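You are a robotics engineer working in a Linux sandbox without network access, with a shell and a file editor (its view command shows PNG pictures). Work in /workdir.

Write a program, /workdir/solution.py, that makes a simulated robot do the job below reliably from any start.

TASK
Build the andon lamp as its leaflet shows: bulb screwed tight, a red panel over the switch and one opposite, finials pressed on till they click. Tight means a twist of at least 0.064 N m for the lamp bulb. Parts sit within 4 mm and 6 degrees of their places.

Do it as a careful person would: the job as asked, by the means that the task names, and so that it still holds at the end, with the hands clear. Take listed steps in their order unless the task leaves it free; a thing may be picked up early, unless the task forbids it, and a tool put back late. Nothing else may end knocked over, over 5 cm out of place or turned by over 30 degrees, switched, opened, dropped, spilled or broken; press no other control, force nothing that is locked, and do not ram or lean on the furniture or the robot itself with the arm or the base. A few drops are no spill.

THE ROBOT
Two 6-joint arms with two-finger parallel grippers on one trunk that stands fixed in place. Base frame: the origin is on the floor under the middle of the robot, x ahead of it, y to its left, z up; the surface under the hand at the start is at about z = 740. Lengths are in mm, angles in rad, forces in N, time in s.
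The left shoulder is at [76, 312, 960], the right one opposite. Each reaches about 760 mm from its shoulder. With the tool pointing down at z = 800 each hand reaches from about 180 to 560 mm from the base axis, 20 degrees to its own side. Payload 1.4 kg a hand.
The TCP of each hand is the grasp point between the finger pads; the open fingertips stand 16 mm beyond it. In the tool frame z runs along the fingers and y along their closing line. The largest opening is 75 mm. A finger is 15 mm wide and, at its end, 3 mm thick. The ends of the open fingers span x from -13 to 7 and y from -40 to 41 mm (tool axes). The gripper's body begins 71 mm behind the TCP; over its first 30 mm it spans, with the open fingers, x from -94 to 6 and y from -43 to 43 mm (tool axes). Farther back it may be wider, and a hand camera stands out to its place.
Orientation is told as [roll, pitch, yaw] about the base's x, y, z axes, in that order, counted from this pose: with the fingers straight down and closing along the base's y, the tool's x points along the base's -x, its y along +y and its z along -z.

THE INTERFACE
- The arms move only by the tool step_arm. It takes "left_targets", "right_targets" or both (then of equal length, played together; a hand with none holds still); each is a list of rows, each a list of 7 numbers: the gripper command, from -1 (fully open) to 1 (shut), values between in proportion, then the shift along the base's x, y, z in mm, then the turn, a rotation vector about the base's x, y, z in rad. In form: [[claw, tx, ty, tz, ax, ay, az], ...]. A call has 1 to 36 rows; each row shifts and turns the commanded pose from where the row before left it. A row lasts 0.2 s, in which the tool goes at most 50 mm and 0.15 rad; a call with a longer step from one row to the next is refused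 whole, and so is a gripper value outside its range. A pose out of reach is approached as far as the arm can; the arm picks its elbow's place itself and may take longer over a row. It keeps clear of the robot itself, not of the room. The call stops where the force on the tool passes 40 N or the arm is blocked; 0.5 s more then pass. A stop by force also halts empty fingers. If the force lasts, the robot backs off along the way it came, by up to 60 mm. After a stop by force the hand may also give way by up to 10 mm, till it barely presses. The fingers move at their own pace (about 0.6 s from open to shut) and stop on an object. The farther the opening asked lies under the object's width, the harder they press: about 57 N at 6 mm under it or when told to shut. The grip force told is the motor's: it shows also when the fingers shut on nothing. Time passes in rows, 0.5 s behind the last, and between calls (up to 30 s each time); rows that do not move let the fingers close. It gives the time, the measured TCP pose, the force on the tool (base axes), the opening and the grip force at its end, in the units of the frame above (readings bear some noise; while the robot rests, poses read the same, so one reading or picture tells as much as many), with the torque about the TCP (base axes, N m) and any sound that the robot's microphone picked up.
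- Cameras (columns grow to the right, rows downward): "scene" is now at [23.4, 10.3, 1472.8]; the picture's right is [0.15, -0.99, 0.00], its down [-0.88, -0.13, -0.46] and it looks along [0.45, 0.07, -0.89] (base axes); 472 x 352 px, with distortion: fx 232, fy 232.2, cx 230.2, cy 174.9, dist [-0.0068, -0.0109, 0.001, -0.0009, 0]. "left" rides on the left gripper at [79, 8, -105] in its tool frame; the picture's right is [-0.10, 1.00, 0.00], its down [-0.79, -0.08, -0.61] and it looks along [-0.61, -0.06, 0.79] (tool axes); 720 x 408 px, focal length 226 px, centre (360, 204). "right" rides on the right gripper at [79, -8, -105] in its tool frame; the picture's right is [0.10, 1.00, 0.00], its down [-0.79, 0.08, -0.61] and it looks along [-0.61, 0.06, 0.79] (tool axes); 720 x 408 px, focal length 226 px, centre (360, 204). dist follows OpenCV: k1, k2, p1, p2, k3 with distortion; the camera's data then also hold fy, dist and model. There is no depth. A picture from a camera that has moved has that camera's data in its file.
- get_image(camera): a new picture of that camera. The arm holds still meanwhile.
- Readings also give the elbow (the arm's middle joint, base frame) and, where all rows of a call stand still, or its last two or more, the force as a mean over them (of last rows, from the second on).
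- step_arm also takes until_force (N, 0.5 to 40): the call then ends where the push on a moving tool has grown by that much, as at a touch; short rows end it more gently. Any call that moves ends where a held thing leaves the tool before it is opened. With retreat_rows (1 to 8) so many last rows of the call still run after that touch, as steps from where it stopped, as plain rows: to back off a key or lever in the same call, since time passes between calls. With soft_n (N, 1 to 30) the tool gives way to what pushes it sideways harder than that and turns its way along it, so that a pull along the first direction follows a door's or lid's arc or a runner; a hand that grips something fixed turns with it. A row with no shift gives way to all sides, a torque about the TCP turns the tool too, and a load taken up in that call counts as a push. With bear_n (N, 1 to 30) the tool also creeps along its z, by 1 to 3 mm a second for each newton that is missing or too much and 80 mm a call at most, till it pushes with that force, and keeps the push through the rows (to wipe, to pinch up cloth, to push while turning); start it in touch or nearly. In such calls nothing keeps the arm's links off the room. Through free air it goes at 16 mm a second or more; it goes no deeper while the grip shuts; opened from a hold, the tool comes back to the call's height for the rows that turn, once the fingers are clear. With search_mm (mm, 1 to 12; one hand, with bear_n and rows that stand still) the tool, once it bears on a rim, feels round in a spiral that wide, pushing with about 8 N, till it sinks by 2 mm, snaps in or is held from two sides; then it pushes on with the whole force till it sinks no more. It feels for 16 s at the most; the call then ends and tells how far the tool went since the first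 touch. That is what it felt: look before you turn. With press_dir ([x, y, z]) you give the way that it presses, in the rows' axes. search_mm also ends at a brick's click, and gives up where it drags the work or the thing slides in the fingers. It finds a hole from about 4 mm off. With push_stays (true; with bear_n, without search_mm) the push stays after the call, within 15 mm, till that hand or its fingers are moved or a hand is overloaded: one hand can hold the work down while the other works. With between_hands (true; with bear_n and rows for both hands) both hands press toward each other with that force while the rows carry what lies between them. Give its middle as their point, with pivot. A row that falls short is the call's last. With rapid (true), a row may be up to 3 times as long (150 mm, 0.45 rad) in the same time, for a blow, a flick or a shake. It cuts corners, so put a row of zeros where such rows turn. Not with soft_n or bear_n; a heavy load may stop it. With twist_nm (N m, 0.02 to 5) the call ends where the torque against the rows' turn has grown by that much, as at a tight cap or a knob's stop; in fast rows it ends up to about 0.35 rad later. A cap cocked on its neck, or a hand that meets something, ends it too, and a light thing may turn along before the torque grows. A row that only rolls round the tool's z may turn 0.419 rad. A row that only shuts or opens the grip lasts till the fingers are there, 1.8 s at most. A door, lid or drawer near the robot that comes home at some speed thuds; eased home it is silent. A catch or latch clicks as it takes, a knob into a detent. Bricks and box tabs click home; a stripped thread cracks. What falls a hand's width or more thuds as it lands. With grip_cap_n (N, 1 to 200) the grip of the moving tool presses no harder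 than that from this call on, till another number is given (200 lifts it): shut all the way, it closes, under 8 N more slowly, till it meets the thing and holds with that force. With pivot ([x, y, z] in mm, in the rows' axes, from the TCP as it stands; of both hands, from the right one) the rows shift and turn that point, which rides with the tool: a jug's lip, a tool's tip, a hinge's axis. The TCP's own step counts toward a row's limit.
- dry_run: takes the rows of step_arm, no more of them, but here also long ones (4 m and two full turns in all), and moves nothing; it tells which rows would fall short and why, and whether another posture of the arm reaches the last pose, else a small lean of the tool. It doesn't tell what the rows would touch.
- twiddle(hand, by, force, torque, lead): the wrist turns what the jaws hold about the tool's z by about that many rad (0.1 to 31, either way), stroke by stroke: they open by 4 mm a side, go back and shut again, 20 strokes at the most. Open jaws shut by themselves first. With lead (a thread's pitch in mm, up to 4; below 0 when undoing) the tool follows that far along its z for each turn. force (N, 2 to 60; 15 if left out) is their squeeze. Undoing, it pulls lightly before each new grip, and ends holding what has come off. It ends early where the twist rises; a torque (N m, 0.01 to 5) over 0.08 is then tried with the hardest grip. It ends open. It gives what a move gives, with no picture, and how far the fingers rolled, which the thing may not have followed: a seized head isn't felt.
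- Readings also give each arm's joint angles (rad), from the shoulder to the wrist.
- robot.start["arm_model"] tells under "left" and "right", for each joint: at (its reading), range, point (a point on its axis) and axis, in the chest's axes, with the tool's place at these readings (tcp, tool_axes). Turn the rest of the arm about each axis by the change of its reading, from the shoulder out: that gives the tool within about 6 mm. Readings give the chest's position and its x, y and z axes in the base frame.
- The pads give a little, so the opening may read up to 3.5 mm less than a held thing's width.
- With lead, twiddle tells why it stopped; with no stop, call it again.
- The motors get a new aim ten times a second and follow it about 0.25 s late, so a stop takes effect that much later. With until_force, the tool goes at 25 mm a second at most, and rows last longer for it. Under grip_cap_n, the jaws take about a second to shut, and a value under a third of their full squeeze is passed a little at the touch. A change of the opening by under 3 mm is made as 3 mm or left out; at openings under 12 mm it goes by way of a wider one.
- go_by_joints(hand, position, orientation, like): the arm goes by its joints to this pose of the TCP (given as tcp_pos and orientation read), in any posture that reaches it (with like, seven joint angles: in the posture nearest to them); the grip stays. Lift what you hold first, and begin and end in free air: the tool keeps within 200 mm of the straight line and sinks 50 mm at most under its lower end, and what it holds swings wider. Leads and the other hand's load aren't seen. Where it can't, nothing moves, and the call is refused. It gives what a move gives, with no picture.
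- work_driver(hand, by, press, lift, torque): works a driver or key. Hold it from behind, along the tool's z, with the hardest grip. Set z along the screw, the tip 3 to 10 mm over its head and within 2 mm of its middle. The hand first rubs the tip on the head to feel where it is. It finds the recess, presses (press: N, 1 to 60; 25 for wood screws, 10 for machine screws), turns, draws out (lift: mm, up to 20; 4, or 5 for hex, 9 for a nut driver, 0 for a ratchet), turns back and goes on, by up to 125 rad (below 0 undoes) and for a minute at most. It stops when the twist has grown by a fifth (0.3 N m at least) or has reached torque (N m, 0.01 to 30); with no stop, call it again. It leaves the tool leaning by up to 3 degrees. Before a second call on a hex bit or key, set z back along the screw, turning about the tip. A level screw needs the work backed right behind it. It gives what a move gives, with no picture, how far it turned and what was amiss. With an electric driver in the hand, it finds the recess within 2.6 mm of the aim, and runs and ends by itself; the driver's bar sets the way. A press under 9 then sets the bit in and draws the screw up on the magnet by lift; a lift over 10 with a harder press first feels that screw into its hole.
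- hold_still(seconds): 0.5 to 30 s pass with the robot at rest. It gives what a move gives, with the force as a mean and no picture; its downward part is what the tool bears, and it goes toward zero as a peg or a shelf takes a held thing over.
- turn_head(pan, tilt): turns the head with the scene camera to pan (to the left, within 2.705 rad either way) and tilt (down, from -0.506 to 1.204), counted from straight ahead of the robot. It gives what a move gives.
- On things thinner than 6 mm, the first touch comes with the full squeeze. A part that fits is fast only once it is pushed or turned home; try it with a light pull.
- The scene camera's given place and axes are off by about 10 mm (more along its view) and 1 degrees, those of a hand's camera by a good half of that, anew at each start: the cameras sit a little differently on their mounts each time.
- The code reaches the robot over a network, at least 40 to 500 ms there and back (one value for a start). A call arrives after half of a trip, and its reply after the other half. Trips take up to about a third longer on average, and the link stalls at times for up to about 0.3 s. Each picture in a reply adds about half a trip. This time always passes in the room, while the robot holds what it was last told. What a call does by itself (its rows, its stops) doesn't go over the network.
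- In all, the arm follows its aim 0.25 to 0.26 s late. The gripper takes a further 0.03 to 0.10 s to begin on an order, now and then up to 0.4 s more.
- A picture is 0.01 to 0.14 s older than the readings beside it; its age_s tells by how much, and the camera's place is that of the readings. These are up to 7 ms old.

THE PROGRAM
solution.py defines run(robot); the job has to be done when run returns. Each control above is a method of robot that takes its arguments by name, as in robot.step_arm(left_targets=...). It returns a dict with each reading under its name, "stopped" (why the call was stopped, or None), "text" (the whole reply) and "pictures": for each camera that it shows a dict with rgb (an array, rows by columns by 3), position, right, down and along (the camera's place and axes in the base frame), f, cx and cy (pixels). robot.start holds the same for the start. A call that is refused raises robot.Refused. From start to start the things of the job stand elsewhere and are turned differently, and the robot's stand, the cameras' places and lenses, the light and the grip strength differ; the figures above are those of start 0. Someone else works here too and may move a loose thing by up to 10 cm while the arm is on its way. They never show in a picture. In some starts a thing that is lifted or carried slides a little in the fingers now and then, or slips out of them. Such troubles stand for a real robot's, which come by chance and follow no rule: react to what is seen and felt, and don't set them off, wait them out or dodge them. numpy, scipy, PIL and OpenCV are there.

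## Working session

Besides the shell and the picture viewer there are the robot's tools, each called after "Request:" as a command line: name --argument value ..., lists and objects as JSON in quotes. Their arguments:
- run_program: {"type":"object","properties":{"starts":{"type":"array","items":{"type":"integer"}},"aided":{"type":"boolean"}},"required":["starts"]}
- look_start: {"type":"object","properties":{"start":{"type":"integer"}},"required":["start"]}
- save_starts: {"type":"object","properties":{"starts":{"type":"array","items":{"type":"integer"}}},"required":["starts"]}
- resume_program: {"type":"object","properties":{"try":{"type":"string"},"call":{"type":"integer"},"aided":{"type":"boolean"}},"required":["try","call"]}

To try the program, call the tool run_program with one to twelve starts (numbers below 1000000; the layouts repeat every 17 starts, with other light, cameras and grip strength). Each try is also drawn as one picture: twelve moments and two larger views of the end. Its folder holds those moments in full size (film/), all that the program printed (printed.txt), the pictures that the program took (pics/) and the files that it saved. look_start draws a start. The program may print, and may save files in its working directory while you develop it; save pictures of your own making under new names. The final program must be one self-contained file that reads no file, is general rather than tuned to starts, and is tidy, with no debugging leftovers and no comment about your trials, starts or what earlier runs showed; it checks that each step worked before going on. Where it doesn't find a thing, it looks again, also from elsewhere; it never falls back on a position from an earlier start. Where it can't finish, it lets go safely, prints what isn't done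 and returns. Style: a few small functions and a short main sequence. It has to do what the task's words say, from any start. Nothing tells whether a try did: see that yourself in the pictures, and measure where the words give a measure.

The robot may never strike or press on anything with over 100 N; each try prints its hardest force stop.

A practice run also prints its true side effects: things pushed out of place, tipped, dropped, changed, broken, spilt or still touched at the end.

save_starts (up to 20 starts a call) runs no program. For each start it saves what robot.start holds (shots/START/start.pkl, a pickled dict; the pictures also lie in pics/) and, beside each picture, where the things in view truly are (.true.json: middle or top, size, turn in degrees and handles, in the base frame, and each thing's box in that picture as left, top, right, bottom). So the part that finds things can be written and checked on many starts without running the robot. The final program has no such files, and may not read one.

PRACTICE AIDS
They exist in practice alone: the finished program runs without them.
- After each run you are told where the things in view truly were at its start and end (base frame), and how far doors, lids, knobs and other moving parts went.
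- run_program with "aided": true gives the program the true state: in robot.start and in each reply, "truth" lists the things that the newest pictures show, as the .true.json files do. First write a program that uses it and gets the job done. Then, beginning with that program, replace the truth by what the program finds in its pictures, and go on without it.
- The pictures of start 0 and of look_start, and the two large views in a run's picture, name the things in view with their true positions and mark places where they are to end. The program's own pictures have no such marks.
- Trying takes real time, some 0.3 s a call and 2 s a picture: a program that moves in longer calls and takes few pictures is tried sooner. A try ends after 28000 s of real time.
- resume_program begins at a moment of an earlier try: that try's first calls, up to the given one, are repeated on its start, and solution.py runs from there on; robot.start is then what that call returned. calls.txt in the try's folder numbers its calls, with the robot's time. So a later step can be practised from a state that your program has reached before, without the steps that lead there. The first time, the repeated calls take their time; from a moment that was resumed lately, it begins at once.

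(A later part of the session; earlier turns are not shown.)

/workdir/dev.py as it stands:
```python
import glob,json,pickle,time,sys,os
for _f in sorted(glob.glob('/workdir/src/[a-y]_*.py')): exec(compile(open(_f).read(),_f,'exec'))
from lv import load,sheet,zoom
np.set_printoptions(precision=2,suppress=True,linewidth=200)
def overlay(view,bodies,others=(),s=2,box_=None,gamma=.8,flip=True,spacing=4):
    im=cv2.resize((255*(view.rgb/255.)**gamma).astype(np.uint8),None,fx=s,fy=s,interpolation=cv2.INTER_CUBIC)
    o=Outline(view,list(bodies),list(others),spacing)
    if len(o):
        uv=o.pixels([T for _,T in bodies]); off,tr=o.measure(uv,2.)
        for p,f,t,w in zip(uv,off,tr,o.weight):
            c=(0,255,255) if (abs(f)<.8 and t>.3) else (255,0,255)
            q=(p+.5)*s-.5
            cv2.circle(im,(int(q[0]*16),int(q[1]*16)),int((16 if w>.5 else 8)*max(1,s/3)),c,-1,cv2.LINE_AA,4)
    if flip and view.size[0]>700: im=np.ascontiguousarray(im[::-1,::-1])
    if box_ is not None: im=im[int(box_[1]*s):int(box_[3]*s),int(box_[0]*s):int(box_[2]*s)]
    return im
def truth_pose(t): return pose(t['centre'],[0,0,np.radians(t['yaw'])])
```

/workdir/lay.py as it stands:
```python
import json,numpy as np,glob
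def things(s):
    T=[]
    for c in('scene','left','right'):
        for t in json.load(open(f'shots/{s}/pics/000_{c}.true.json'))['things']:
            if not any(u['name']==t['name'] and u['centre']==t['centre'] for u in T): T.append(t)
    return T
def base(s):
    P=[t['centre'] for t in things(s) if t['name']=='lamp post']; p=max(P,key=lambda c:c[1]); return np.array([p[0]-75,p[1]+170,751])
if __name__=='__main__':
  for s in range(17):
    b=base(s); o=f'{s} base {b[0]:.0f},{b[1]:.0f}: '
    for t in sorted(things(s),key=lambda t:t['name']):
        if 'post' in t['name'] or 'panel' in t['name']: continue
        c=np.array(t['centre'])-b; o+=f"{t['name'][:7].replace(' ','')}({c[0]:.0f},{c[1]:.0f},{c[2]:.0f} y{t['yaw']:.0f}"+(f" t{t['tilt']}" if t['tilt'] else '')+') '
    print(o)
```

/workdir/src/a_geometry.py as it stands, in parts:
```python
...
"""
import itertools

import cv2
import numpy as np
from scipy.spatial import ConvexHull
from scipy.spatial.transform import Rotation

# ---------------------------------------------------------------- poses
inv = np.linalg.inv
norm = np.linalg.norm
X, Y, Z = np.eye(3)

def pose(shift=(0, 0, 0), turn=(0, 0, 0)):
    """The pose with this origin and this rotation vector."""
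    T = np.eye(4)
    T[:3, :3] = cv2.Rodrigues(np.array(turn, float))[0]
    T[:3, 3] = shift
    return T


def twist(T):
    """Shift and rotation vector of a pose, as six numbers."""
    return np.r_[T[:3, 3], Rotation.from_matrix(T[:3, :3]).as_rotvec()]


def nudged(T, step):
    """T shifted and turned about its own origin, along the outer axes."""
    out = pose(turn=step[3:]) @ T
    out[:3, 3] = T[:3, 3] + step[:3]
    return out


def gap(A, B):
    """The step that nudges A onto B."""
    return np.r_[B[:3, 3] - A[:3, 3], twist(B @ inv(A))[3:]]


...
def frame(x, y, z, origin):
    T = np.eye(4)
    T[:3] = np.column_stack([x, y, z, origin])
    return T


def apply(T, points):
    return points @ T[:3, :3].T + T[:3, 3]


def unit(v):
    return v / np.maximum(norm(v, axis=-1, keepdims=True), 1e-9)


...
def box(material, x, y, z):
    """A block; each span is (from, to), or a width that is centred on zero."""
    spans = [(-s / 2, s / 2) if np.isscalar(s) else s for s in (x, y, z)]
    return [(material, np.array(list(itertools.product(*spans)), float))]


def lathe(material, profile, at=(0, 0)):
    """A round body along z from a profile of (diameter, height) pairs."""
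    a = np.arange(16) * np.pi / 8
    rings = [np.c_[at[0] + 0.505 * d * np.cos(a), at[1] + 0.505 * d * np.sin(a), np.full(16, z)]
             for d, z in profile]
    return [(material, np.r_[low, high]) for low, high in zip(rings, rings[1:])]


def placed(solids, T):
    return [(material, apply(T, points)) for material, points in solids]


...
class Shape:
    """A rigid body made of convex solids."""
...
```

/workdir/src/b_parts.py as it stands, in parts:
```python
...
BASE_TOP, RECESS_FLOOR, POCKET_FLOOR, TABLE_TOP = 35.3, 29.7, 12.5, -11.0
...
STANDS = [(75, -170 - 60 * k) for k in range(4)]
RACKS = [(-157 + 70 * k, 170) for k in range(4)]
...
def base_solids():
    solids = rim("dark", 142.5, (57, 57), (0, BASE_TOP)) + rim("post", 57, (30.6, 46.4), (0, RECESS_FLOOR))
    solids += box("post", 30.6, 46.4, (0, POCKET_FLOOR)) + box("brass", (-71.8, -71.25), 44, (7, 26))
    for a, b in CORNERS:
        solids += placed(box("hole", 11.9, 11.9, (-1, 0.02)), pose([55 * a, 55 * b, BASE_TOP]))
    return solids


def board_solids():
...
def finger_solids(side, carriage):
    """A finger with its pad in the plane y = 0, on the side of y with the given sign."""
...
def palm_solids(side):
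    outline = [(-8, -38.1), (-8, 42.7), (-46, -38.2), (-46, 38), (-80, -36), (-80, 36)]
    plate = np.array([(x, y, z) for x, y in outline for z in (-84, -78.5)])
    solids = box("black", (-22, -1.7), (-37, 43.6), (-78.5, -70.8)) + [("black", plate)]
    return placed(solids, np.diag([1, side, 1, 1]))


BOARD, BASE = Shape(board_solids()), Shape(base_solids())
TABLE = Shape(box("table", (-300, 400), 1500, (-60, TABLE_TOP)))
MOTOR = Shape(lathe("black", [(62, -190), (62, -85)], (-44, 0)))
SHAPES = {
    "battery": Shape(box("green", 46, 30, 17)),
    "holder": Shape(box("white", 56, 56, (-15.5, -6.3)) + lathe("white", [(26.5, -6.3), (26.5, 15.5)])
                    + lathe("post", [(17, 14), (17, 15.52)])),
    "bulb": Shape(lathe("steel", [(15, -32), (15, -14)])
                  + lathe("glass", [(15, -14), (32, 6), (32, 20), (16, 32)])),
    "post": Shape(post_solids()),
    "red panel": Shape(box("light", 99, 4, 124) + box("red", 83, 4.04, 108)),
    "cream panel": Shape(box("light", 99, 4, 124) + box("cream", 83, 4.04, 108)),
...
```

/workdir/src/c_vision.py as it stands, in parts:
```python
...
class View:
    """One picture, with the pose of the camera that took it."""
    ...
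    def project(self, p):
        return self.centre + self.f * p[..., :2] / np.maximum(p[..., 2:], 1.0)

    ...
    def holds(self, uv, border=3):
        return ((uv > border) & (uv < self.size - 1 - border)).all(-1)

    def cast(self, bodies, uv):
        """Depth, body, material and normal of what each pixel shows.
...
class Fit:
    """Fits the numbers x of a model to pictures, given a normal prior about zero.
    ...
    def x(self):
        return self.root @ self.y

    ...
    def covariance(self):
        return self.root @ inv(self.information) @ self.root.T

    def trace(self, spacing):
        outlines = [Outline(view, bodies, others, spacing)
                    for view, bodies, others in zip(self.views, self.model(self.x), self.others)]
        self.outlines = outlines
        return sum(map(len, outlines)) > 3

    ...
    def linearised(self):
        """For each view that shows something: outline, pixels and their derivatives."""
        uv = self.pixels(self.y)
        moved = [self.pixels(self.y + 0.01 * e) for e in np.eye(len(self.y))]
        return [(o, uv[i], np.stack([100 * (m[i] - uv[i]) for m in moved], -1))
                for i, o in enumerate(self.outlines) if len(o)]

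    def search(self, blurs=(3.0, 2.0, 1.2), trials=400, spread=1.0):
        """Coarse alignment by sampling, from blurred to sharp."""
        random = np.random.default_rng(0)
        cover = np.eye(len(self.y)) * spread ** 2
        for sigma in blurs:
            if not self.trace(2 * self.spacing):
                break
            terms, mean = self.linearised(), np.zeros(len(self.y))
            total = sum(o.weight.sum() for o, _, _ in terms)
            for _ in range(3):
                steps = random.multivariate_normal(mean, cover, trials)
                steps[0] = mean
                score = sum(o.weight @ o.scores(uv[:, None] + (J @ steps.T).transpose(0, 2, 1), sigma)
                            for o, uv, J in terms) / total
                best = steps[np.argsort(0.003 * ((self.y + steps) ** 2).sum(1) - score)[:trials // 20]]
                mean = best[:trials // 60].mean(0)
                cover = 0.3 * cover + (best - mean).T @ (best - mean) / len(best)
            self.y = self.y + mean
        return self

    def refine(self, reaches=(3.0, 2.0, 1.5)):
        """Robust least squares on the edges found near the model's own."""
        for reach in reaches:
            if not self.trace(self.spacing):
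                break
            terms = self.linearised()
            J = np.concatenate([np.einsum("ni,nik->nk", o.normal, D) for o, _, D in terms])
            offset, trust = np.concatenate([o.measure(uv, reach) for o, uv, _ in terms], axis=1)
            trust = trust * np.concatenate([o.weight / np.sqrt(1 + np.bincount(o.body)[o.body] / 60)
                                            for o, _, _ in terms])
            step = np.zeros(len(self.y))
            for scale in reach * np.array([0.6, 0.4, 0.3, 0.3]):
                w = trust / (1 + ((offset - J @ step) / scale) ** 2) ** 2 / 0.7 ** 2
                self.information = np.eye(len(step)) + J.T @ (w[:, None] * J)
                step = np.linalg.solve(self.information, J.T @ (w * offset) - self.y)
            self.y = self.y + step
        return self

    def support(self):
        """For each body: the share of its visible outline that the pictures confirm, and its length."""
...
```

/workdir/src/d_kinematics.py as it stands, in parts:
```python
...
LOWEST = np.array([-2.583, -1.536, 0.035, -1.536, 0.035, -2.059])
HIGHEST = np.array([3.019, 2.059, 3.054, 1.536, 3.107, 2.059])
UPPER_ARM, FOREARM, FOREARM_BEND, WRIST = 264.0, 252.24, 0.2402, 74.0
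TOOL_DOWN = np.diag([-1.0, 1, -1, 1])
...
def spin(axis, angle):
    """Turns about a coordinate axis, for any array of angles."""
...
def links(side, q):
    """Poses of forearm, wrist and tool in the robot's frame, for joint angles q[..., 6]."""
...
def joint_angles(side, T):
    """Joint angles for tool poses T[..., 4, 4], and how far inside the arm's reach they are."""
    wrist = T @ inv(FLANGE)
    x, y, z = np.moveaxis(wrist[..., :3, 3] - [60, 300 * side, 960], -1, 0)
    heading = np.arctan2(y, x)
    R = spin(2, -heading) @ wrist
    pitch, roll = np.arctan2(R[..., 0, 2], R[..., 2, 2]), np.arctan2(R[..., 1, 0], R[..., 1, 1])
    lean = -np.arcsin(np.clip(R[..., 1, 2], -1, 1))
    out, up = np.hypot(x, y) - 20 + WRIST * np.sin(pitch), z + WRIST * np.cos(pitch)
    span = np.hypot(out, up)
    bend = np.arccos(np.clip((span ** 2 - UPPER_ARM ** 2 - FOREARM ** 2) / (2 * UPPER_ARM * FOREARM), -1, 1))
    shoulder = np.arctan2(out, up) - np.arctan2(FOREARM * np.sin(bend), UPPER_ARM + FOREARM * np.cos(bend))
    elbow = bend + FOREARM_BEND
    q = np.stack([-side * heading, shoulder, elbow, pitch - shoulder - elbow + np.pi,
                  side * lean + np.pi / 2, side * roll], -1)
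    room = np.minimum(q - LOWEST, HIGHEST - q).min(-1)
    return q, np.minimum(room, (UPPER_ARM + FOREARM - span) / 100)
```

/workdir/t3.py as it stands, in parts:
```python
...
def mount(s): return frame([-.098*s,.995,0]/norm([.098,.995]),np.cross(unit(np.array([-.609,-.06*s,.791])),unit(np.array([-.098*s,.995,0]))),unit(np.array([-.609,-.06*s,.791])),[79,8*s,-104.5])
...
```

View /workdir/v/a.png

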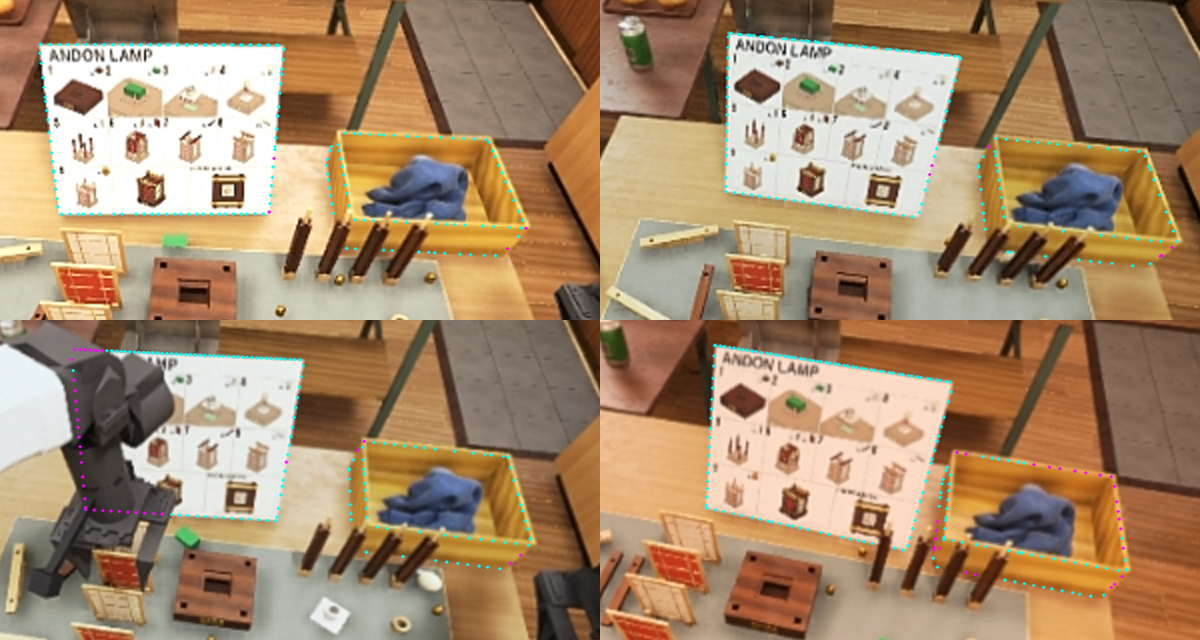

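```bash
cd /workdir && python - <<'E'
s=open('src/b_parts.py').read()
s=s.replace('''BOARD, BASE = Shape(board_solids()), Shape(base_solids())
TABLE = Shape(box("table", (-300, 400), 1500, (-60, TABLE_TOP)))
MOTOR = Shape(lathe("black", [(62, -190), (62, -85)], (-44, 0)))
SHAPES = {
''','''MOTOR = Shape(lathe("black", [(62, -190), (62, -85)], (-44, 0)))
BRACKET = Shape(box("black", (-15, 70), 40, (-140, -105)) + box("black", (62, 104), 56, (-138, -93)))
SHAPES = {
    "table": Shape(box("table", (-300, 400), 1500, (-60, TABLE_TOP))),
    "board": Shape(board_solids()),
    "base": Shape(base_solids()),
    "bin": Shape(box("brass", (154, 390), (-581, -274), (TABLE_TOP, 70))),
    "leaflet": Shape(placed(box("white", 2, 422.5, (0, 304.5)), pose(turn=0.51 * Y))),
''')
open('src/b_parts.py','w').write(s)
s=open('src/a_geometry.py').read()
s=s.replace('''import cv2
import numpy as np
''','''import cv2
import numpy as np
from scipy.linalg import block_diag
from scipy.sparse.csgraph import dijkstra
''')
s=s.replace('''def unit(v):''','''def slopes(function, size):
    """Derivatives of a pose-valued function of some numbers about zero, one column each."""
    centre = function(np.zeros(size))
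    return np.array([gap(centre, function(1e-4 * e)) for e in np.eye(size)]).T / 1e-4


def unit(v):''')
open('src/a_geometry.py','w').write(s)
E
cat > src/e_arm.py <<'E'


# ---------------------------------------------------------------- one arm

OPEN = 75.0
SHAKE = np.outer([20, -17, 14, -11, 8, -5, 2, 0], [0.6, 1, -1, 1, 1, 1]) / 1000
# Errors of an arm: its stand, joint zeros, sag per joint, tool offset, and play in the joints.
STAND, ZERO, SAG, TIP, PLAY = (slice(6 * i, 6 * i + 6) for i in range(5))
ERROR_SPREAD = np.r_[[15] * 3, [0.015] * 3, [0.03] * 6, [0.02] * 6, [1.5] * 3, [0.008] * 3, [0.003] * 6]


class Setback(Exception):
    """A step did not work out, and may be tried again."""


def gravity_loads(side, q):
    """Roughly how hard gravity turns each joint, on a scale of one."""
    def height(angles):
        return apply_each(links(side, angles)[2], np.array([-40.0, 0, -110]))[..., 2]

    sinking = (height(q)[..., None] - height(q[..., None, :] + 1e-4 * np.eye(6))) / 1e-4
    return sinking / [400, 400, 250, 130, 60, 20]


def apply_each(T, points):
    return (T[..., :3, :3] @ points[..., None])[..., 0] + T[..., :3, 3]


class Arm:
    """Moves one arm, and keeps an estimate of how its true pose differs from its readings."""

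    def __init__(self, robot, name):
        self.robot, self.name, self.side = robot, name, 1 if name == "left" else -1
        self.stand = np.eye(4)
        self.errors, self.cover = np.zeros(30), np.diag(ERROR_SPREAD ** 2)
        right, along = (unit(np.array([a, b * self.side, c])) * s for a, b, c, s in
                        ((-0.098, 0.995, 0, self.side), (-0.609, -0.06, 0.791, 1)))
        self.mount = frame(right, np.cross(along, right), along, [79, 8 * self.side, -104.5])
        self.fingers = [Shape(finger_solids(s, s == self.side)) for s in (1, -1)]
        self.palm = Shape(palm_solids(self.side))
        self.held, self.claw = None, -1.0
        self.read(robot.start)
        self.aim = self.seen_at = self.q

    def read(self, reply):
        tool = pose(reply[self.name + "_tcp_pos"],
                    Rotation.from_euler("xyz", reply[self.name + "_orientation"]).as_rotvec())
        self.q = joint_angles(self.side, tool @ TOOL_DOWN)[0]
        self.width, self.reply = reply[self.name + "_grip_width"], reply
        self.force = np.array(reply[self.name + "_ft_force"])

    def slack(self, q, errors):
        return errors[ZERO] + errors[PLAY] + errors[SAG] * gravity_loads(self.side, q)

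    def frames(self, q, errors=None):
        """True poses of forearm, wrist and tool in the world, at readings q."""
        e = self.errors if errors is None else errors
        forearm, wrist, tool = links(self.side, q + self.slack(q, e))
        return pose(*e[STAND].reshape(2, 3)) @ self.stand @ np.stack(
            [forearm, wrist, tool @ pose(*e[TIP].reshape(2, 3))], -3)

    @property
    def tool(self):
        return self.frames(self.q)[2]

    def angles(self, T):
        """Readings that put the tool at the poses T, and how far inside the reach they are."""
        stand, tip = (pose(*self.errors[part].reshape(2, 3)) for part in (STAND, TIP))
        true, _ = joint_angles(self.side, inv(stand @ self.stand) @ T @ inv(tip))
        q = true - self.slack(true - self.slack(true, self.errors), self.errors)
        missed = norm(self.frames(q)[..., 2, :3, 3] - T[..., :3, 3], axis=-1)
        return q, np.where(missed < 0.3, reach_left(q), -1)

    def doubt(self):
        """Covariance of the tool's pose, and the gain that turns a correction of it into errors."""
        kept = np.ones(30)
        kept[PLAY] = np.exp(-abs(self.q - self.seen_at).max() / 0.4 - 0.02)
        self.errors, self.seen_at = self.errors * kept, self.q
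        self.cover = self.cover * np.outer(kept, kept) + np.diag((1 - kept ** 2) * ERROR_SPREAD ** 2)
        H = slopes(lambda step: self.frames(self.q, self.errors + step)[2], 30)
        spread = H @ self.cover @ H.T
        return spread, self.cover @ H.T @ inv(spread)

    def learn(self, correction, narrowing, gain):
        self.errors = self.errors + gain @ correction
        self.cover = self.cover - gain @ narrowing @ gain.T

    def hand(self, width=None):
        """The gripper's bodies in the tool's frame."""
        half = (self.width if width is None else width) / 2
        return [(self.fingers[0], pose(half * Y)), (self.fingers[1], pose(-half * Y)),
                (self.palm, np.eye(4)), (MOTOR, np.eye(4))]

    def picture(self):
        return View(self.robot.get_image(camera=self.name)["pictures"][self.name])

    def play(self, path, **options):
        """Sends joint angles as rows; gives the reason if the robot stopped early."""
        for first in range(0, len(path), 36):
            part = np.array(path[first:first + 36])
            tools = links(self.side, np.r_[[self.aim], part])[2]
            rows = [[self.claw, *map(float, gap(a, b))] for a, b in zip(tools, tools[1:])]
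            self.read(self.robot.step_arm(**{self.name + "_targets": rows}, **options))
            self.aim = part[-1]
            if self.reply["stopped"] or abs(self.q - self.aim).max() > 0.15:
                self.aim = self.q
                return self.reply["stopped"] or "fell short"
        return None

    def eased(self, start, end, speed):
        """Joint angles for each row of a smooth move at about this many mm a second."""
        tools = links(self.side, np.linspace(start, end, 11))[2]
        steps = np.array([gap(a, b) for a, b in zip(tools, tools[1:])])
        rows = 10 * max(norm(steps[:, :3], axis=1).max() / min(0.2 * speed, 45),
                        norm(steps[:, 3:], axis=1).max() / min(0.001 * speed, 0.135))
        pace = np.minimum(np.arange(1, int(rows) + 4), np.arange(int(rows) + 3, 0, -1)).clip(0, 3)
        return list(start + np.outer(np.cumsum(pace) / pace.sum(), end - start))

    def move(self, stops, speed=200, shake=1.0, **options):
        """Moves through joint angles; a fading shake at the end frees the joints of their friction."""
        path = [q for a, b in zip([self.aim] + list(stops), stops) for q in self.eased(a, b, speed)]
        end = path[-1] if path else self.aim
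        stopped = self.play(path + list(end + shake * SHAKE if shake else []), **options)
        if shake == 1 and not stopped:
            self.aim = self.q
        return stopped

    def set_fingers(self, width, **options):
        self.claw = float(np.clip(1 - 2 * width / OPEN, -1, 1))
        self.play([self.aim], **options)
E
cat >> src/d_kinematics.py <<'E'


def reach_left(q):
    """How far joint angles lie inside their limits, and from the stretched elbow, in rad."""
    return np.minimum(np.minimum(q - LOWEST, HIGHEST - q).min(-1), 0.5 * (q[..., 2] - FOREARM_BEND - 0.15))
E
python - <<'E'
s=open('/workdir/src/d_kinematics.py').read()
s=s.replace('''    """Joint angles for tool poses T[..., 4, 4], and how far inside the arm's reach they are."""''','''    """Joint angles for tool poses T[..., 4, 4]; out of reach, the arm comes out stretched."""''')
s=s.replace('''    q = np.stack([-side * heading, shoulder, elbow, pitch - shoulder - elbow + np.pi,
                  side * lean + np.pi / 2, side * roll], -1)
    room = np.minimum(q - LOWEST, HIGHEST - q).min(-1)
    return q, np.minimum(room, (UPPER_ARM + FOREARM - span) / 100)
''','''    return np.stack([-side * heading, shoulder, elbow, pitch - shoulder - elbow + np.pi,
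                     side * lean + np.pi / 2, side * roll], -1)
''')
open('/workdir/src/d_kinematics.py','w').write(s)
s=open('/workdir/src/e_arm.py').read()
s=s.replace("joint_angles(self.side, tool @ TOOL_DOWN)[0]","joint_angles(self.side, tool @ TOOL_DOWN)").replace("true, _ = joint_angles","true = joint_angles")
open('/workdir/src/e_arm.py','w').write(s)
E
cat > src/f_room.py <<'E'


# ---------------------------------------------------------------- keeping clear

ROOMY = 16.0
TRUNK = Shape(box("black", (-200, 135), 840, (500, 905)) + box("black", (-60, 75), 110, (905, 1600)))
LIMBS = [Shape(box("white", (0, 245), 80, (-35, 100))), Shape(box("black", 80, 90, (-40, 112)))]


def skin(shape, spacing):
    """Points spread over the faces of a body."""
    points = []
    for _, corners in shape.solids:
        for triangle in corners[ConvexHull(corners).simplices]:
            n = int(norm(triangle - np.roll(triangle, 1, 0), axis=1).max() / spacing * 2) + 1
            points.append([(i, j, n - i - j) for i in range(n + 1) for j in range(n + 1 - i)] @ triangle / n)
    points = np.concatenate(points)
    outermost = points[np.argsort(-norm(points - points.mean(0), axis=1))]
    return outermost[np.unique(outermost // spacing, axis=0, return_index=True)[1]]


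@functools.cache
def patches(shape, spacing):
    """The skin of a body in bunches of 16 neighbouring points."""
    bunches, ready = [skin(shape, spacing)], []
    while bunches:
        p = bunches.pop()
        if len(p) <= 16:
            ready.append(np.resize(p, (16, 3)))
        else:
            bunches += np.array_split(p[np.argsort(p[:, np.ptp(p, axis=0).argmax()])], 2)
    return np.array(ready)


class Obstacles:
    """Bodies in the world, each of their solids taken as a block."""

    def __init__(self, bodies):
        self.into = np.array([pose(-c.mean(0)) @ inv(T) for shape, T in bodies for c in shape.corners])
        self.half = np.concatenate([np.ptp(shape.corners, axis=1) / 2 for shape, _ in bodies])

    @staticmethod
    def distance(local, half):
        out = abs(local) - half
        return norm(np.maximum(out, 0), axis=-1) + np.minimum(out.max(-1), 0)

    def clearance(self, shape, poses, spacing, berth=0.0):
        """Free room round a body at each of its poses, less the berth it needs, up to ROOMY."""
        points = patches(shape, spacing)
        centres = points.mean(1)
        radii, middle = norm(points - centres[:, None], axis=2).max(1), centres.mean(0)
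        local = self.into @ poses[:, None]
        bound = norm(points - middle, axis=2).max() + berth + ROOMY
        which, block = np.nonzero(self.distance(apply_each(local, middle), self.half) < bound)
        local, half = local[which, block, :3].transpose(0, 2, 1), self.half[block, None]
        pair, patch = np.nonzero(self.distance(centres @ local[:, :3] + local[:, 3:], half) < radii + berth + ROOMY)
        near = self.distance(points[patch] @ local[pair, :3] + local[pair, 3:], half[pair]).min(1)
        room = np.full(len(poses), ROOMY)
        np.minimum.at(room, which[pair], near - berth)
        return room


def arm_clearance(arm, q, obstacles, width, load=None):
    """Free room round the arm at joint angles q[n]; load is (shape, pose in the tool's frame)."""
    forearm, wrist, tool = np.moveaxis(arm.frames(q), 1, 0)
    fingers, trunk = arm.hand(width)[:2], Obstacles([(TRUNK, arm.stand)])
    parts = [(shape, tool @ T, 4, 0) for shape, T in fingers]
    parts += [(arm.palm, tool, 8, 2), (MOTOR, tool, 10, 3), (BRACKET, tool, 8, 3)]
    parts += [(load[0], tool @ load[1], 6, 0)] if load else []
    limbs = [(shape, T, 16, 6) for shape, T in zip(LIMBS, (forearm, wrist))]
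    return np.min([obstacles.clearance(*part) for part in parts + limbs]
                  + [trunk.clearance(shape, T, 16, 8) for shape, T, _, _ in parts], axis=0)


def route(start, goal, clearance):
    """Joint angles to pass on a free way, by a lazy road map."""
    lever = np.array([400, 400, 300, 200, 200, 100])
    ends = np.array([start, goal])
    allowed = 0.8 * np.minimum(clearance(ends), ROOMY) - 1

    def blocked(q):
        need = allowed + 0.08 * norm((q[:, None] - ends) * lever, axis=2)
        return clearance(q) < need.min(1).clip(None, ROOMY - 1)

    def free(a, b):
        return not blocked(np.linspace(a, b, int(norm((b - a) * lever) / 14) + 3)).any()

    if free(start, goal):
        return [goal]
    for size in (100, 300):
        nodes = start + RANDOM.uniform(-0.3, 1.3, (size, 1)).clip(0, 1) * (goal - start)
        nodes += RANDOM.uniform(0.1, 1, (size, 1)) * RANDOM.normal([0, -0.3, -0.1, -0.2, 0, 0], 0.25, (size, 6))
        nodes = nodes[reach_left(nodes) > 0.05]
        nodes = np.r_[ends, nodes[~blocked(nodes)]]
        cost, known = norm((nodes[:, None] - nodes) * lever, axis=2) + 60, set()
        for _ in range(size):
            _, following = dijkstra(cost, indices=1, return_predecessors=True)
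            way = [0]
            while way[-1] not in (1, -9999):
                way.append(following[way[-1]])
            if way[-1] != 1:
                break
            for a, b in zip(way, way[1:]):
                if (a, b) not in known and not free(nodes[a], nodes[b]):
                    cost[a, b] = cost[b, a] = np.inf
                    cost[[a, b]] *= 1.03
                    break
                known.add((a, b))
            else:
                return list(nodes[way[1:]])
    raise Setback("no free way for the arm")
E
sed -i 's/^import itertools/import functools\nimport itertools/; s/^X, Y, Z = np.eye(3)/X, Y, Z = np.eye(3)\nRANDOM = np.random.default_rng(0)/' src/a_geometry.py
sed -i '/random = np.random.default_rng(0)/d; s/steps = random.multivariate_normal/steps = RANDOM.multivariate_normal/' src/c_vision.py
cat > src/g_bench.py <<'E'


# ---------------------------------------------------------------- the bench and what is on it

PARKED = np.array([-0.72, -0.05, 1.55, 1.4, 1.57, -0.3])
FIXED = np.zeros(6)
STANDING = np.array([0.5, 0.5, 0.3, 0.004, 0.004, 0.02])


class Thing:
    """Something on the bench.  While it is held, pose and cover are in the tool's frame."""

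    def __init__(self, kind, T, spread=FIXED, landmark=False):
        self.kind, self.shape, self.pose = kind, SHAPES[kind], T
        self.cover, self.landmark, self.seated = np.diag(np.square(spread)), landmark, False


def kit():
    """The things whose places on the board are given."""
    things = [Thing("table", np.eye(4)), Thing("bin", np.eye(4))]
    things += [Thing(kind, np.eye(4), landmark=True) for kind in ("board", "base")]
    things += [Thing("post", pose([*stand, 88]), STANDING, True) for stand in STANDS]
    return things + [Thing(kind, pose([*rack, 62], np.pi / 2 * Z), [1.5, 1, 0.3, 0.004, 0.03, 0.01])
                     for kind, rack in zip(2 * ["red panel", "cream panel"], RACKS)]


class Bench:
    """The robot's picture of the bench, kept up to date with its cameras."""

    def __init__(self, robot):
        self.robot, self.things = robot, kit()
        self.arms = [Arm(robot, "left"), Arm(robot, "right")]
        self.head_error = np.eye(4)

    def other(self, arm):
        return self.arms[arm is self.arms[0]]

    def bodies(self, without=()):
        """Shapes and poses of the things that no hand holds."""
        left_out = [*without, *(arm.held for arm in self.arms)]
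        return [(thing.shape, thing.pose) for thing in self.things if thing not in left_out]

    def arm_bodies(self, arm, without=()):
        forearm, wrist, tool = arm.frames(arm.q)
        hand = arm.hand() + [(BRACKET, np.eye(4))]
        hand += [(arm.held.shape, arm.held.pose)] if arm.held and arm.held not in without else []
        return [(shape, tool @ T) for shape, T in hand] + list(zip(LIMBS, (forearm, wrist)))

    def obstacles(self, arm, without=()):
        return Obstacles(self.bodies(without) + self.arm_bodies(self.other(arm), without))

    def travel(self, arm, goal, shake=1.0):
        """Takes an arm to joint angles on a free way."""
        obstacles, load = self.obstacles(arm), arm.held and (arm.held.shape, arm.held.pose)
        width = max(arm.width, OPEN * (1 - arm.claw) / 2)
        stopped = arm.move(route(arm.aim, goal, lambda q: arm_clearance(arm, q, obstacles, width, load)),
                           shake=shake)
        if stopped:
            raise Setback(f"the {arm.name} arm was stopped on its way: {stopped}")

    def look(self, arm, free=(), view=None):
        """Takes a picture, and corrects the arm's pose and those of the free things by it.

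        Gives the share of each free thing's outline that the picture confirms, and that outline's length.
        """
        view = view or arm.picture()
        spread, gain = arm.doubt()
        tool, eye = arm.tool, inv(arm.mount)
        marks = [t for t in self.things if t.landmark and t not in free and t is not arm.held]
        view.pose = tool @ arm.mount

        def model(x):
            world = eye @ inv(nudged(tool, x[:6]))
            return [[(t.shape, (eye if t is arm.held else world) @ nudged(t.pose, step))
                     for t, step in zip(free, x[6:].reshape(-1, 6))] + [(t.shape, world @ t.pose) for t in marks]]

        rest = self.bodies([*free, *marks]) + self.arm_bodies(self.other(arm))
        hand = arm.hand() + ([(arm.held.shape, arm.held.pose)] if arm.held and arm.held not in free else [])
        others = [(shape, inv(view.pose) @ T) for shape, T in rest] + [(shape, eye @ T) for shape, T in hand]
        fit = Fit([view], model, [others], block_diag(spread, *(t.cover + 1e-8 * np.eye(6) for t in free)))
        fit.align()
        share, length = fit.support()
        view.quality = share[len(free):] @ length[len(free):] / (length[len(free):].sum() + 50)
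        if view.quality > 0.25:
            arm.learn(fit.x[:6], spread - fit.covariance[:6, :6], gain)
        view.pose, view.others = arm.tool @ arm.mount, [(shape, eye @ T) for shape, T in hand]
        for k, thing in enumerate(free):
            own = slice(6 * k + 6, 6 * k + 12)
            thing.pose, thing.cover = nudged(thing.pose, fit.x[own]), fit.covariance[own, own]
            thing.share, thing.length = share[k], length[k]
        self.fit = fit
        return view

    def head_view(self):
        view = View(self.robot.get_image(camera="scene")["pictures"]["scene"])
        view.pose = self.head_error @ self.arms[0].stand @ view.told
        view.others = [(shape, inv(view.pose) @ T) for arm in self.arms for shape, T in self.arm_bodies(arm)]
        return view

    def find_board(self, view):
        """Sets the world frame from a picture of the head camera."""
        bodies = [(t.shape, t.pose) for t in self.things if t.kind != "table"]
        for _ in range(12):
            guess = pose([RANDOM.normal(465, 25), RANDOM.uniform(-100, 200), 751])
            view.pose = inv(guess) @ view.told

            def model(x):
                return [[(shape, inv(view.pose) @ pose(x[:3], x[3:]) @ T) for shape, T in bodies]]

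            fit = Fit([view], model, [[(SHAPES["table"], inv(view.pose))]], [45, 70, 12, 0.015, 0.015, 0.04])
            share, _ = fit.search((8, 5, 3, 2, 1.2), 1200).refine().support()
            if share[2] > 0.5 and share.mean() > 0.4:
                world = guess @ pose(fit.x[:3], fit.x[3:])
                scale = (view.told[2, 3] - 751) / (view.told[2, 3] - world[2, 3])
                level = pose(view.told[:3, 3] + scale * (world - view.told)[:3, 3], twist(world)[5] * Z)
                self.head_error = inv(world) @ level
                for arm in self.arms:
                    arm.stand = inv(level)
                view.pose = inv(world) @ view.told
                return True
        return False

    def find_leaflet(self, view):
        others = [(shape, inv(view.pose) @ T) for shape, T in self.bodies()]
        best = 0, pose([150, 40, TABLE_TOP])
        for y in (-60, 10, 80, 150):
            def at(x):
                return pose([200 + x[0], y + x[1], TABLE_TOP], x[2] * Z)

            fit = Fit([view], lambda x: [[(SHAPES["leaflet"], inv(view.pose) @ at(x))]], [others], [30, 40, 0.08])
            share = fit.search((6, 3, 1.5)).refine().support()[0][0]
            if share > max(best[0], 0.4):
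                best = share, at(fit.x)
        self.things.append(Thing("leaflet", best[1]))


def calibrate_mount(arm, views, widths):
    """Finds where the camera sits on the hand from the gripper's outline in its own pictures."""
    def model(x):
        return [[(shape, inv(nudged(arm.mount, x)) @ T) for shape, T in arm.hand(w)[:3]] for w in widths]

    others = [[(MOTOR, inv(arm.mount))]] * len(views)
    fits = [Fit(views, model, others, [5, 5, 5, 0.008, 0.008, 0.008]).search((8, 5, 3, 2)).refine((4, 3, 2, 1.5))
            for _ in range(3)]
    best = max(fits, key=lambda fit: fit.support()[0].mean())
    arm.mount = nudged(arm.mount, best.x)
    return fits


def viewpoints(bench, arm, targets, distance):
    """Reachable, roomy joint angles from which the hand camera looks at one of the targets."""
    n = 3000
    turns = spin(2, RANDOM.uniform(-np.pi, np.pi, n)) @ spin(1, RANDOM.normal(0, 0.4, n))
    tools = turns @ spin(0, RANDOM.normal(0, 0.3, n)) @ TOOL_DOWN
    spot = arm.mount[:3, 3] + np.outer(RANDOM.uniform(*distance, n), [-0.25, 0, 0.97])
    tools[:, :3, 3] = targets[RANDOM.integers(len(targets), size=n)] - apply_each(tools, spot)
    q, reach = arm.angles(tools)
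    q = q[(reach > 0.08) & (tools[:, 2, 3] > 70)][:150]
    return q[arm_clearance(arm, q, bench.obstacles(arm), OPEN) >= ROOMY]
E
python - <<'E'
s=open('/workdir/src/c_vision.py').read()
s=s.replace('''    def refine(self,''','''    def align(self):
        """Searches as widely as the prior asks for, then refines."""
        if self.trace(3 * self.spacing):
            unsure = np.percentile(np.concatenate([norm(J, axis=(1, 2)) for _, _, J in self.linearised()]), 90)
            self.search([blur for blur in (8, 5, 3, 2, 1.2) if blur < 0.8 * unsure], 600 if unsure > 8 else 300)
        return self.refine()

    def refine(self,''')
open('/workdir/src/c_vision.py','w').write(s)
E
cat > t8.py <<'E'
from dev import *
import lay,types
for s in range(17):
    st=pickle.load(open(f'shots/{s}/start.pkl','rb')); b=Bench(types.SimpleNamespace(start=st)); t=time.time()
    v=View(st['pictures']['scene']); ok=b.find_board(v); t1=time.time()-t; b.find_leaflet(v)
    o=f"{s} {ok} {t1:.1f}s {inv(b.arms[0].stand)[:3,3]-lay.base(s)} leaf {b.things[-1].pose[:2,3]}"
    for a in b.arms:
        v=View(st['pictures'][a.name]); m=a.mount; F=calibrate_mount(a,[v],[a.width]); t=time.time()
        T=a.tool; b.look(a,view=v); g=gap(T,a.tool)
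        o+=f" | m {np.ptp([f.x[:3] for f in F],axis=0).max():.1f} q {v.quality:.2f} {g[:3].round()} {np.degrees(norm(g[3:])):.1f}deg {time.time()-t:.1f}s"
    print(o)
a=b.arms[0]; print(a.frames(PARKED)[2])
t=time.time(); q=viewpoints(b,a,np.array([[0,0,0.]]),(200,350)); print(len(q),time.time()-t)
ob=b.obstacles(a)
for i in range(5):
    t=time.time(); print(len(route(q[i],q[i+1],lambda q:arm_clearance(a,q,ob,75))),time.time()-t)
E
python t8.py
```

```text
0 False 10.1s [-440.  -50. -751.] leaf [ 163.48 -111.1 ] | m 0.1 q 0.16 [0. 0. 0.] 0.0deg 0.3s | m 0.0 q 0.26 [1. 2. 2.] 0.9deg 0.1s
1 True 0.7s [7.3  9.79 0.  ] leaf [219.56  68.47] | m 0.0 q 0.62 [9. 7. 1.] 2.3deg 0.5s | m 0.0 q 0.74 [11. 22.  2.] 5.5deg 0.7s
2 True 0.6s [  4.42 -12.25   0.  ] leaf [222.94  -5.24] | m 0.0 q 0.53 [ 15. -14.   1.] 3.7deg 0.5s | m 0.0 q 0.52 [-4. -8.  6.] 2.3deg 0.5s
3 False 8.8s [-490.  -50. -751.] leaf [252.85 -25.98] | m 0.1 q 0.05 [0. 0. 0.] 0.0deg 0.3s | m 0.0 q 0.01 [0. 0. 0.] 0.0deg 0.1s
4 True 0.6s [ 8.82 -7.56  0.  ] leaf [204.46  83.12] | m 0.1 q 0.64 [ 8. -4.  1.] 3.4deg 0.7s | m 0.1 q 0.63 [ 5. -3.  1.] 3.5deg 0.8s
5 True 0.6s [ -2.2  -14.36   0.  ] leaf [227.42  76.22] | m 0.0 q 0.58 [  1. -15.   1.] 4.8deg 0.5s | m 0.0 q 0.63 [-4. -7.  0.] 2.8deg 0.5s
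6 True 0.6s [-16.25  -6.14   0.  ] leaf [216.17  38.11] | m 0.0 q 0.57 [-15.  -3.   2.] 4.1deg 0.9s | m 0.0 q 0.72 [-13.   1.   1.] 4.0deg 0.6s
7 True 0.8s [-13.21   4.25   0.  ] leaf [218.56  35.05] | m 0.0 q 0.64 [-12.  11.   2.] 4.2deg 1.0s | m 0.1 q 0.60 [-16.   9.   1.] 1.9deg 0.7s
8 True 0.6s [23.76 -6.3   0.  ] leaf [206.82 -10.76] | m 0.3 q 0.63 [23. -2.  1.] 2.0deg 0.9s | m 0.0 q 0.54 [14. -5.  7.] 3.2deg 0.4s
9 True 0.6s [  0.7  -11.89  -0.  ] leaf [192.17 -32.52] | m 0.1 q 0.69 [-3.  4.  2.] 6.1deg 0.5s | m 0.0 q 0.60 [-6. -5.  0.] 2.7deg 0.5s
10 True 1.1s [-2.16  1.27  0.  ] leaf [170.4   82.38] | m 0.0 q 0.63 [-3.  2.  2.] 1.8deg 0.6s | m 0.0 q 0.54 [-2.  2.  7.] 1.6deg 0.5s
11 True 0.7s [16.08  3.59  0.  ] leaf [188.38 108.59] | m 0.0 q 0.67 [16.  9.  3.] 7.1deg 0.7s | m 0.1 q 0.63 [10.  3.  1.] 4.3deg 0.6s
12 True 0.7s [ 8.69 -7.36  0.  ] leaf [198.73  79.43] | m 0.0 q 0.54 [10. -3.  2.] 3.4deg 0.9s | m 0.1 q 0.49 [  7. -11.   1.] 3.2deg 0.6s
13 False 8.7s [-440.  -50. -751.] leaf [167.34  -6.51] | m 0.0 q 0.44 [ 1. -8.  3.] 4.0deg 0.1s | m 0.0 q 0.00 [0. 0. 0.] 0.0deg 0.1s
14 True 0.7s [-6.05  1.2   0.  ] leaf [192.33  98.73] | m 0.1 q 0.59 [-11.  -7.   2.] 8.8deg 0.8s | m 0.1 q 0.65 [-11.   3.   0.] 1.8deg 1.1s
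15 True 0.7s [-25.67 -10.29   0.  ] leaf [164.47 -30.14] | m 0.0 q 0.68 [-23.  -7.   1.] 1.8deg 1.0s | m 0.0 q 0.45 [-37.  -1.   2.] 5.1deg 0.5s
16 True 0.7s [ 0.73 -0.09  0.  ] leaf [190.45 -10.61] | m 0.0 q 0.48 [  3. -10.   2.] 3.7deg 0.7s | m 0.0 q 0.62 [ 3. -1.  1.] 1.0deg 0.7s
[[  -0.89   -0.44    0.14 -234.52]
 [  -0.43    0.89    0.13  326.5 ]
 [  -0.18    0.06   -0.98  306.47]
 [   0.      0.      0.      1.  ]]
134 0.31542420387268066
1 0.008476495742797852
1 0.011006593704223633
1 0.008513450622558594
1 0.009080648422241211
1 0.01358342170715332
```

```bash
cd /workdir && df -h . | tail -1 && cat > rec.py <<'E'
import pickle,glob,copy,time,traceback,numpy as np,cv2
def strip(r):
    r=dict(r)
    if r.get('pictures'): r['pictures']={c:{**p,'rgb':cv2.imencode('.png',p['rgb'],[cv2.IMWRITE_PNG_COMPRESSION,1])[1]} for c,p in r['pictures'].items()}
    return r
def unstrip(r):
    r=dict(r)
    if r.get('pictures'): r['pictures']={c:{**p,'rgb':cv2.imdecode(p['rgb'],1)} for c,p in r['pictures'].items()}
    return r
class Rec:
    def __init__(s,robot):
        s.r=robot; s.start=robot.start; s.Refused=robot.Refused; s.f=open('calls.pkl','wb'); s.n=0; s.put('start',{},robot.start); s.truth=robot.start.get('truth')
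    def put(s,name,k,r): pickle.dump((name,k,strip(r)),s.f); s.f.flush()
    def __getattr__(s,name):
        def call(**k):
            r=getattr(s.r,name)(**k); s.n+=1; s.put(name,k,r); s.truth=r.get('truth',s.truth); return r
        return call
def calls(run,start='*'):
    f=open(glob.glob(f'/workdir/runs/{int(run):03d}_start{start}/calls.pkl')[0],'rb'); L=[]
    try:
        while 1: L.append(pickle.load(f))
    except (EOFError,pickle.UnpicklingError): return L
class End(BaseException): pass
class Replay:
    class Refused(Exception): pass
    def __init__(s,run,upto=1e9): s.L=calls(run); s.start=unstrip(s.L[0][2]); s.n=0; s.upto=upto; s.truth=s.start.get('truth')
    def __getattr__(s,name):
        def call(**k):
            if s.n>=s.upto or s.n+1>=len(s.L): raise End()
            s.n+=1; nm,kk,r=s.L[s.n]; assert nm==name,(s.n,nm,name); s.truth=r.get('truth',s.truth); return unstrip(r)
        return call
E
cat > mk.py <<'E'
import glob,sys
s=''.join(open(f).read() for f in sorted(glob.glob('/workdir/src/[a-z]_*.py')))
if len(sys.argv)>1:
    s+='\n'+(open(sys.argv[1]).read() if sys.argv[1]!='-' else '')
    s+='''
import sys,os,shutil; sys.path.insert(0,'/workdir')
np.set_printoptions(precision=2,suppress=True,linewidth=200)
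_run=run
def run(robot):
    import rec
    open('prog.py','w').write(open('/workdir/solution.py').read())
    _run(rec.Rec(robot))
'''
open('/workdir/solution.py','w').write(s); compile(s,'solution.py','exec'); print(s.count('\n'),'lines')
E
cat > src/h_find.py <<'E'


# ---------------------------------------------------------------- looking round

def ground(points):
    """Height of the board or the table under points."""
    x, y = points[..., 0], points[..., 1]
    return np.where((x > FELT[0][0] - 3) & (x < FELT[0][1] + 3) & (abs(y) < FELT[1][1] + 3), 0.0, TABLE_TOP)


def floor_grid(step, height):
    """Points this high over all places where a part may lie."""
    points = np.mgrid[-270:235:step, -540:600:step, 0:1].reshape(3, -1).T.astype(float)
    points[:, 2] = ground(points) + height
    return points


def sharpness(view, camera, points, bodies):
    """Pixels per mm with which a camera would show the points; zero where they are hidden."""
    seen = apply(inv(camera), points)
    uv = view.project(seen)
    shown = view.holds(uv, 10) & (seen[:, 2] > 30)
    shown[shown] = view.cast(bodies, uv[shown])[0] > seen[shown, 2] - 2
    return shown * view.f / np.maximum(seen[:, 2], 30)


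def best_viewpoint(bench, arm, points, wish, distance):
    """Joint angles from which the hand camera shows most of the points that are wished for."""
    lens = View(bench.robot.start["pictures"][arm.name])
    hand = [(shape, inv(arm.mount) @ T) for shape, T in arm.hand()]
    best = 0, None
    for q in viewpoints(bench, arm, points[wish > 0.3 * wish.max()], distance)[:40]:
        camera = arm.frames(q)[2] @ arm.mount
        bodies = [(shape, inv(camera) @ T) for shape, T in bench.bodies()] + hand
        worth = (wish * sharpness(lens, camera, points, bodies).clip(0, 1.2)).sum()
        worth /= 1 + 0.15 * abs(q - arm.q).max()
        if worth > best[0]:
            best = worth, q
    return best[1]


def get_bearings(bench):
    """Parks the arms, calibrates the hand cameras and finds the board."""
    for arm in bench.arms:
        views, widths = [View(bench.robot.start["pictures"][arm.name])], [arm.width]
        arm.claw = 0.6
        arm.move([PARKED])
        calibrate_mount(arm, views + [arm.picture()], widths + [arm.width])
    for pan, tilt in ((None, None), (0.1, 1.0), (-0.2, 0.9), (0.4, 0.9)):
        if pan is not None:
            bench.robot.turn_head(pan=pan, tilt=tilt)
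        view = bench.head_view()
        if bench.find_board(view):
            bench.find_leaflet(view)
            return view
    raise Setback("the board with the lamp base is not in sight")
E
cat > x1.py <<'E'
def run(robot):
    import pickle
    b=Bench(robot); get_bearings(b); log=[]
    pts=floor_grid(30,8); wish=np.ones(len(pts)); wish[Obstacles(b.bodies()).clearance(SHAPES['finial'],np.array([pose(p+3*Z) for p in pts]),8)<-3]=0
    def look(arm,tag):
        T=arm.tool; v=b.look(arm); g=gap(T,arm.tool)
        log.append(dict(arm=arm.name,q=arm.q,n=robot.n,cam=v.pose,fit=nudged(T,b.fit.x[:6])@arm.mount,cov=b.fit.covariance,quality=v.quality,tag=tag,mount=arm.mount,stand=arm.stand,width=arm.width,innov=g))
        return v
    for arm in b.arms[::-1]:
        for k in range(3):
            b.travel(arm,best_viewpoint(b,arm,pts,wish,(270,380)),shake=0); v=look(arm,'survey')
            wish=wish*(1-.7*sharpness(v,v.pose,pts,[(s,inv(v.pose)@T) for s,T in b.bodies()]+v.others).clip(0,1.2))
        for k in range(4):
            tg=np.array([[0,0,35],[0,0,35],[75,-260,80] if arm.side<0 else [-50,170,60],[-120,arm.side*330,0]][k],float)[None]
            q=viewpoints(b,arm,tg,(170,260))
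            if len(q): b.travel(arm,q[0]); look(arm,'near')
        b.travel(arm,PARKED,shake=0)
    pickle.dump(dict(log=log,leaflet=b.things[-1].pose,head=b.head_error),open('log.pkl','wb'))
    print(' '.join('%.2f'%l['quality'] for l in log))
E
python mk.py x1.py
```

```text
/dev/vda        252G  1.6G   80G   2% /
1006 lines
```

Request:
run_program --starts '[14,2]' --aided true

```text
start 14: the program ran to its end; ended at 104 s after 37 calls; force stops 0; side effects: none; picture: runs/007_start14/film.png
truly, at the start (base frame, mm): battery pack middle [558.0, 72.0, 759.0], turned -126.0 degrees; bulb holder middle [421.0, -220.0, 766.0], turned 151.0 degrees; lamp post middle [515.0, -170.0, 839.0], turned -90.0 degrees; red lamp panel middle [283.0, 170.0, 813.0], turned -90.0 degrees; plain rail middle [455.0, 293.0, 756.0], turned 150.0 degrees; lamp post middle [515.0, -230.0, 839.0], turned -90.0 degrees; cream lamp panel middle [353.0, 170.0, 813.0], turned -90.0 degrees; plain rail middle [427.0, 513.0, 745.0], turned -154.0 degrees; lamp post middle [515.0, -290.0, 839.0], turned -90.0 degrees; red lamp panel middle [423.0, 170.0, 813.0], turned -90.0 degrees; lipped rail middle [279.0, 367.0, 762.0], turned 90.0 degrees; lamp post middle [515.0, -350.0, 839.0], turned -90.0 degrees; cream lamp panel middle [493.0, 170.0, 813.0], turned -90.0 degrees; lipped rail middle [408.0, 390.0, 762.0], turned 13.0 degrees; lamp bulb middle [528.0, -402.0, 767.0], turned 24.0 degrees; brass finial middle [239.0, 20.0, 760.0], turned 93.0 degrees
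truly, at the end (base frame, mm): battery pack middle [558.0, 72.0, 759.0], turned -126.0 degrees; bulb holder middle [421.0, -220.0, 766.0], turned 151.0 degrees; lamp post middle [515.0, -170.0, 839.0], turned -90.0 degrees; red lamp panel middle [283.0, 170.0, 813.0], turned -90.0 degrees; plain rail middle [455.0, 293.0, 756.0], turned 150.0 degrees; lamp post middle [515.0, -230.0, 839.0], turned -90.0 degrees; cream lamp panel middle [353.0, 170.0, 813.0], turned -90.0 degrees; plain rail middle [427.0, 513.0, 745.0], turned -154.0 degrees; lamp post middle [515.0, -290.0, 839.0], turned -90.0 degrees; red lamp panel middle [423.0, 170.0, 813.0], turned -90.0 degrees; lipped rail middle [279.0, 367.0, 762.0], turned 90.0 degrees; lamp post middle [515.0, -350.0, 839.0], turned -90.0 degrees; cream lamp panel middle [493.0, 170.0, 813.0], turned -90.0 degrees; lipped rail middle [408.0, 390.0, 762.0], turned 13.0 degrees; lamp bulb middle [528.0, -402.0, 767.0], turned 24.0 degrees; brass finial middle [335.0, -4.0, 760.0], turned -77.0 degrees
0.60 0.57 0.57 0.52 0.67 0.58 0.70 0.63 0.64 0.66 0.61 0.59 0.31 0.47

start 2: the program ran to its end; ended at 97 s after 36 calls; force stops 0; side effects: none; picture: runs/007_start2/film.png
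truly, at the start (base frame, mm): battery pack middle [664.0, 88.0, 748.0], turned 89.0 degrees; bulb holder middle [639.0, -173.0, 762.0], turned 140.0 degrees; lamp post middle [565.0, -120.0, 839.0], turned -90.0 degrees; red lamp panel middle [333.0, 220.0, 813.0], turned -90.0 degrees; plain rail middle [440.0, 325.0, 756.0], turned 0.0 degrees; lamp post middle [565.0, -180.0, 839.0], turned -90.0 degrees; cream lamp panel middle [403.0, 220.0, 813.0], turned -90.0 degrees; plain rail middle [525.0, 507.0, 754.0], turned -157.0 degrees; lamp post middle [565.0, -240.0, 839.0], turned -90.0 degrees; red lamp panel middle [473.0, 220.0, 813.0], turned -90.0 degrees; lipped rail middle [531.0, 416.0, 762.0], turned -6.0 degrees; lamp post middle [565.0, -300.0, 839.0], turned -90.0 degrees; cream lamp panel middle [543.0, 220.0, 813.0], turned -90.0 degrees; lipped rail middle [351.0, 484.0, 762.0], turned -129.0 degrees; lamp bulb middle [497.0, -407.0, 764.0], turned -71.0 degrees; brass finial middle [520.0, -86.0, 760.0], turned 150.0 degrees
truly, at the end (base frame, mm): battery pack middle [664.0, 88.0, 748.0], turned 89.0 degrees; bulb holder middle [639.0, -173.0, 762.0], turned 140.0 degrees; lamp post middle [565.0, -120.0, 839.0], turned -90.0 degrees; red lamp panel middle [333.0, 220.0, 813.0], turned -90.0 degrees; plain rail middle [440.0, 325.0, 756.0], turned 0.0 degrees; lamp post middle [565.0, -180.0, 839.0], turned -90.0 degrees; cream lamp panel middle [403.0, 220.0, 813.0], turned -90.0 degrees; plain rail middle [525.0, 507.0, 754.0], turned -157.0 degrees; lamp post middle [565.0, -240.0, 839.0], turned -90.0 degrees; red lamp panel middle [473.0, 220.0, 813.0], turned -90.0 degrees; lipped rail middle [531.0, 416.0, 762.0], turned -6.0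 degrees; lamp post middle [565.0, -300.0, 839.0], turned -90.0 degrees; cream lamp panel middle [543.0, 220.0, 813.0], turned -90.0 degrees; lipped rail middle [351.0, 484.0, 762.0], turned -129.0 degrees; lamp bulb middle [497.0, -407.0, 764.0], turned -71.0 degrees; brass finial middle [520.0, -86.0, 760.0], turned 150.0 degrees
0.54 0.54 0.56 0.59 0.50 0.57 0.46 0.43 0.34 0.55 0.67 0.61 0.52 0.40
```

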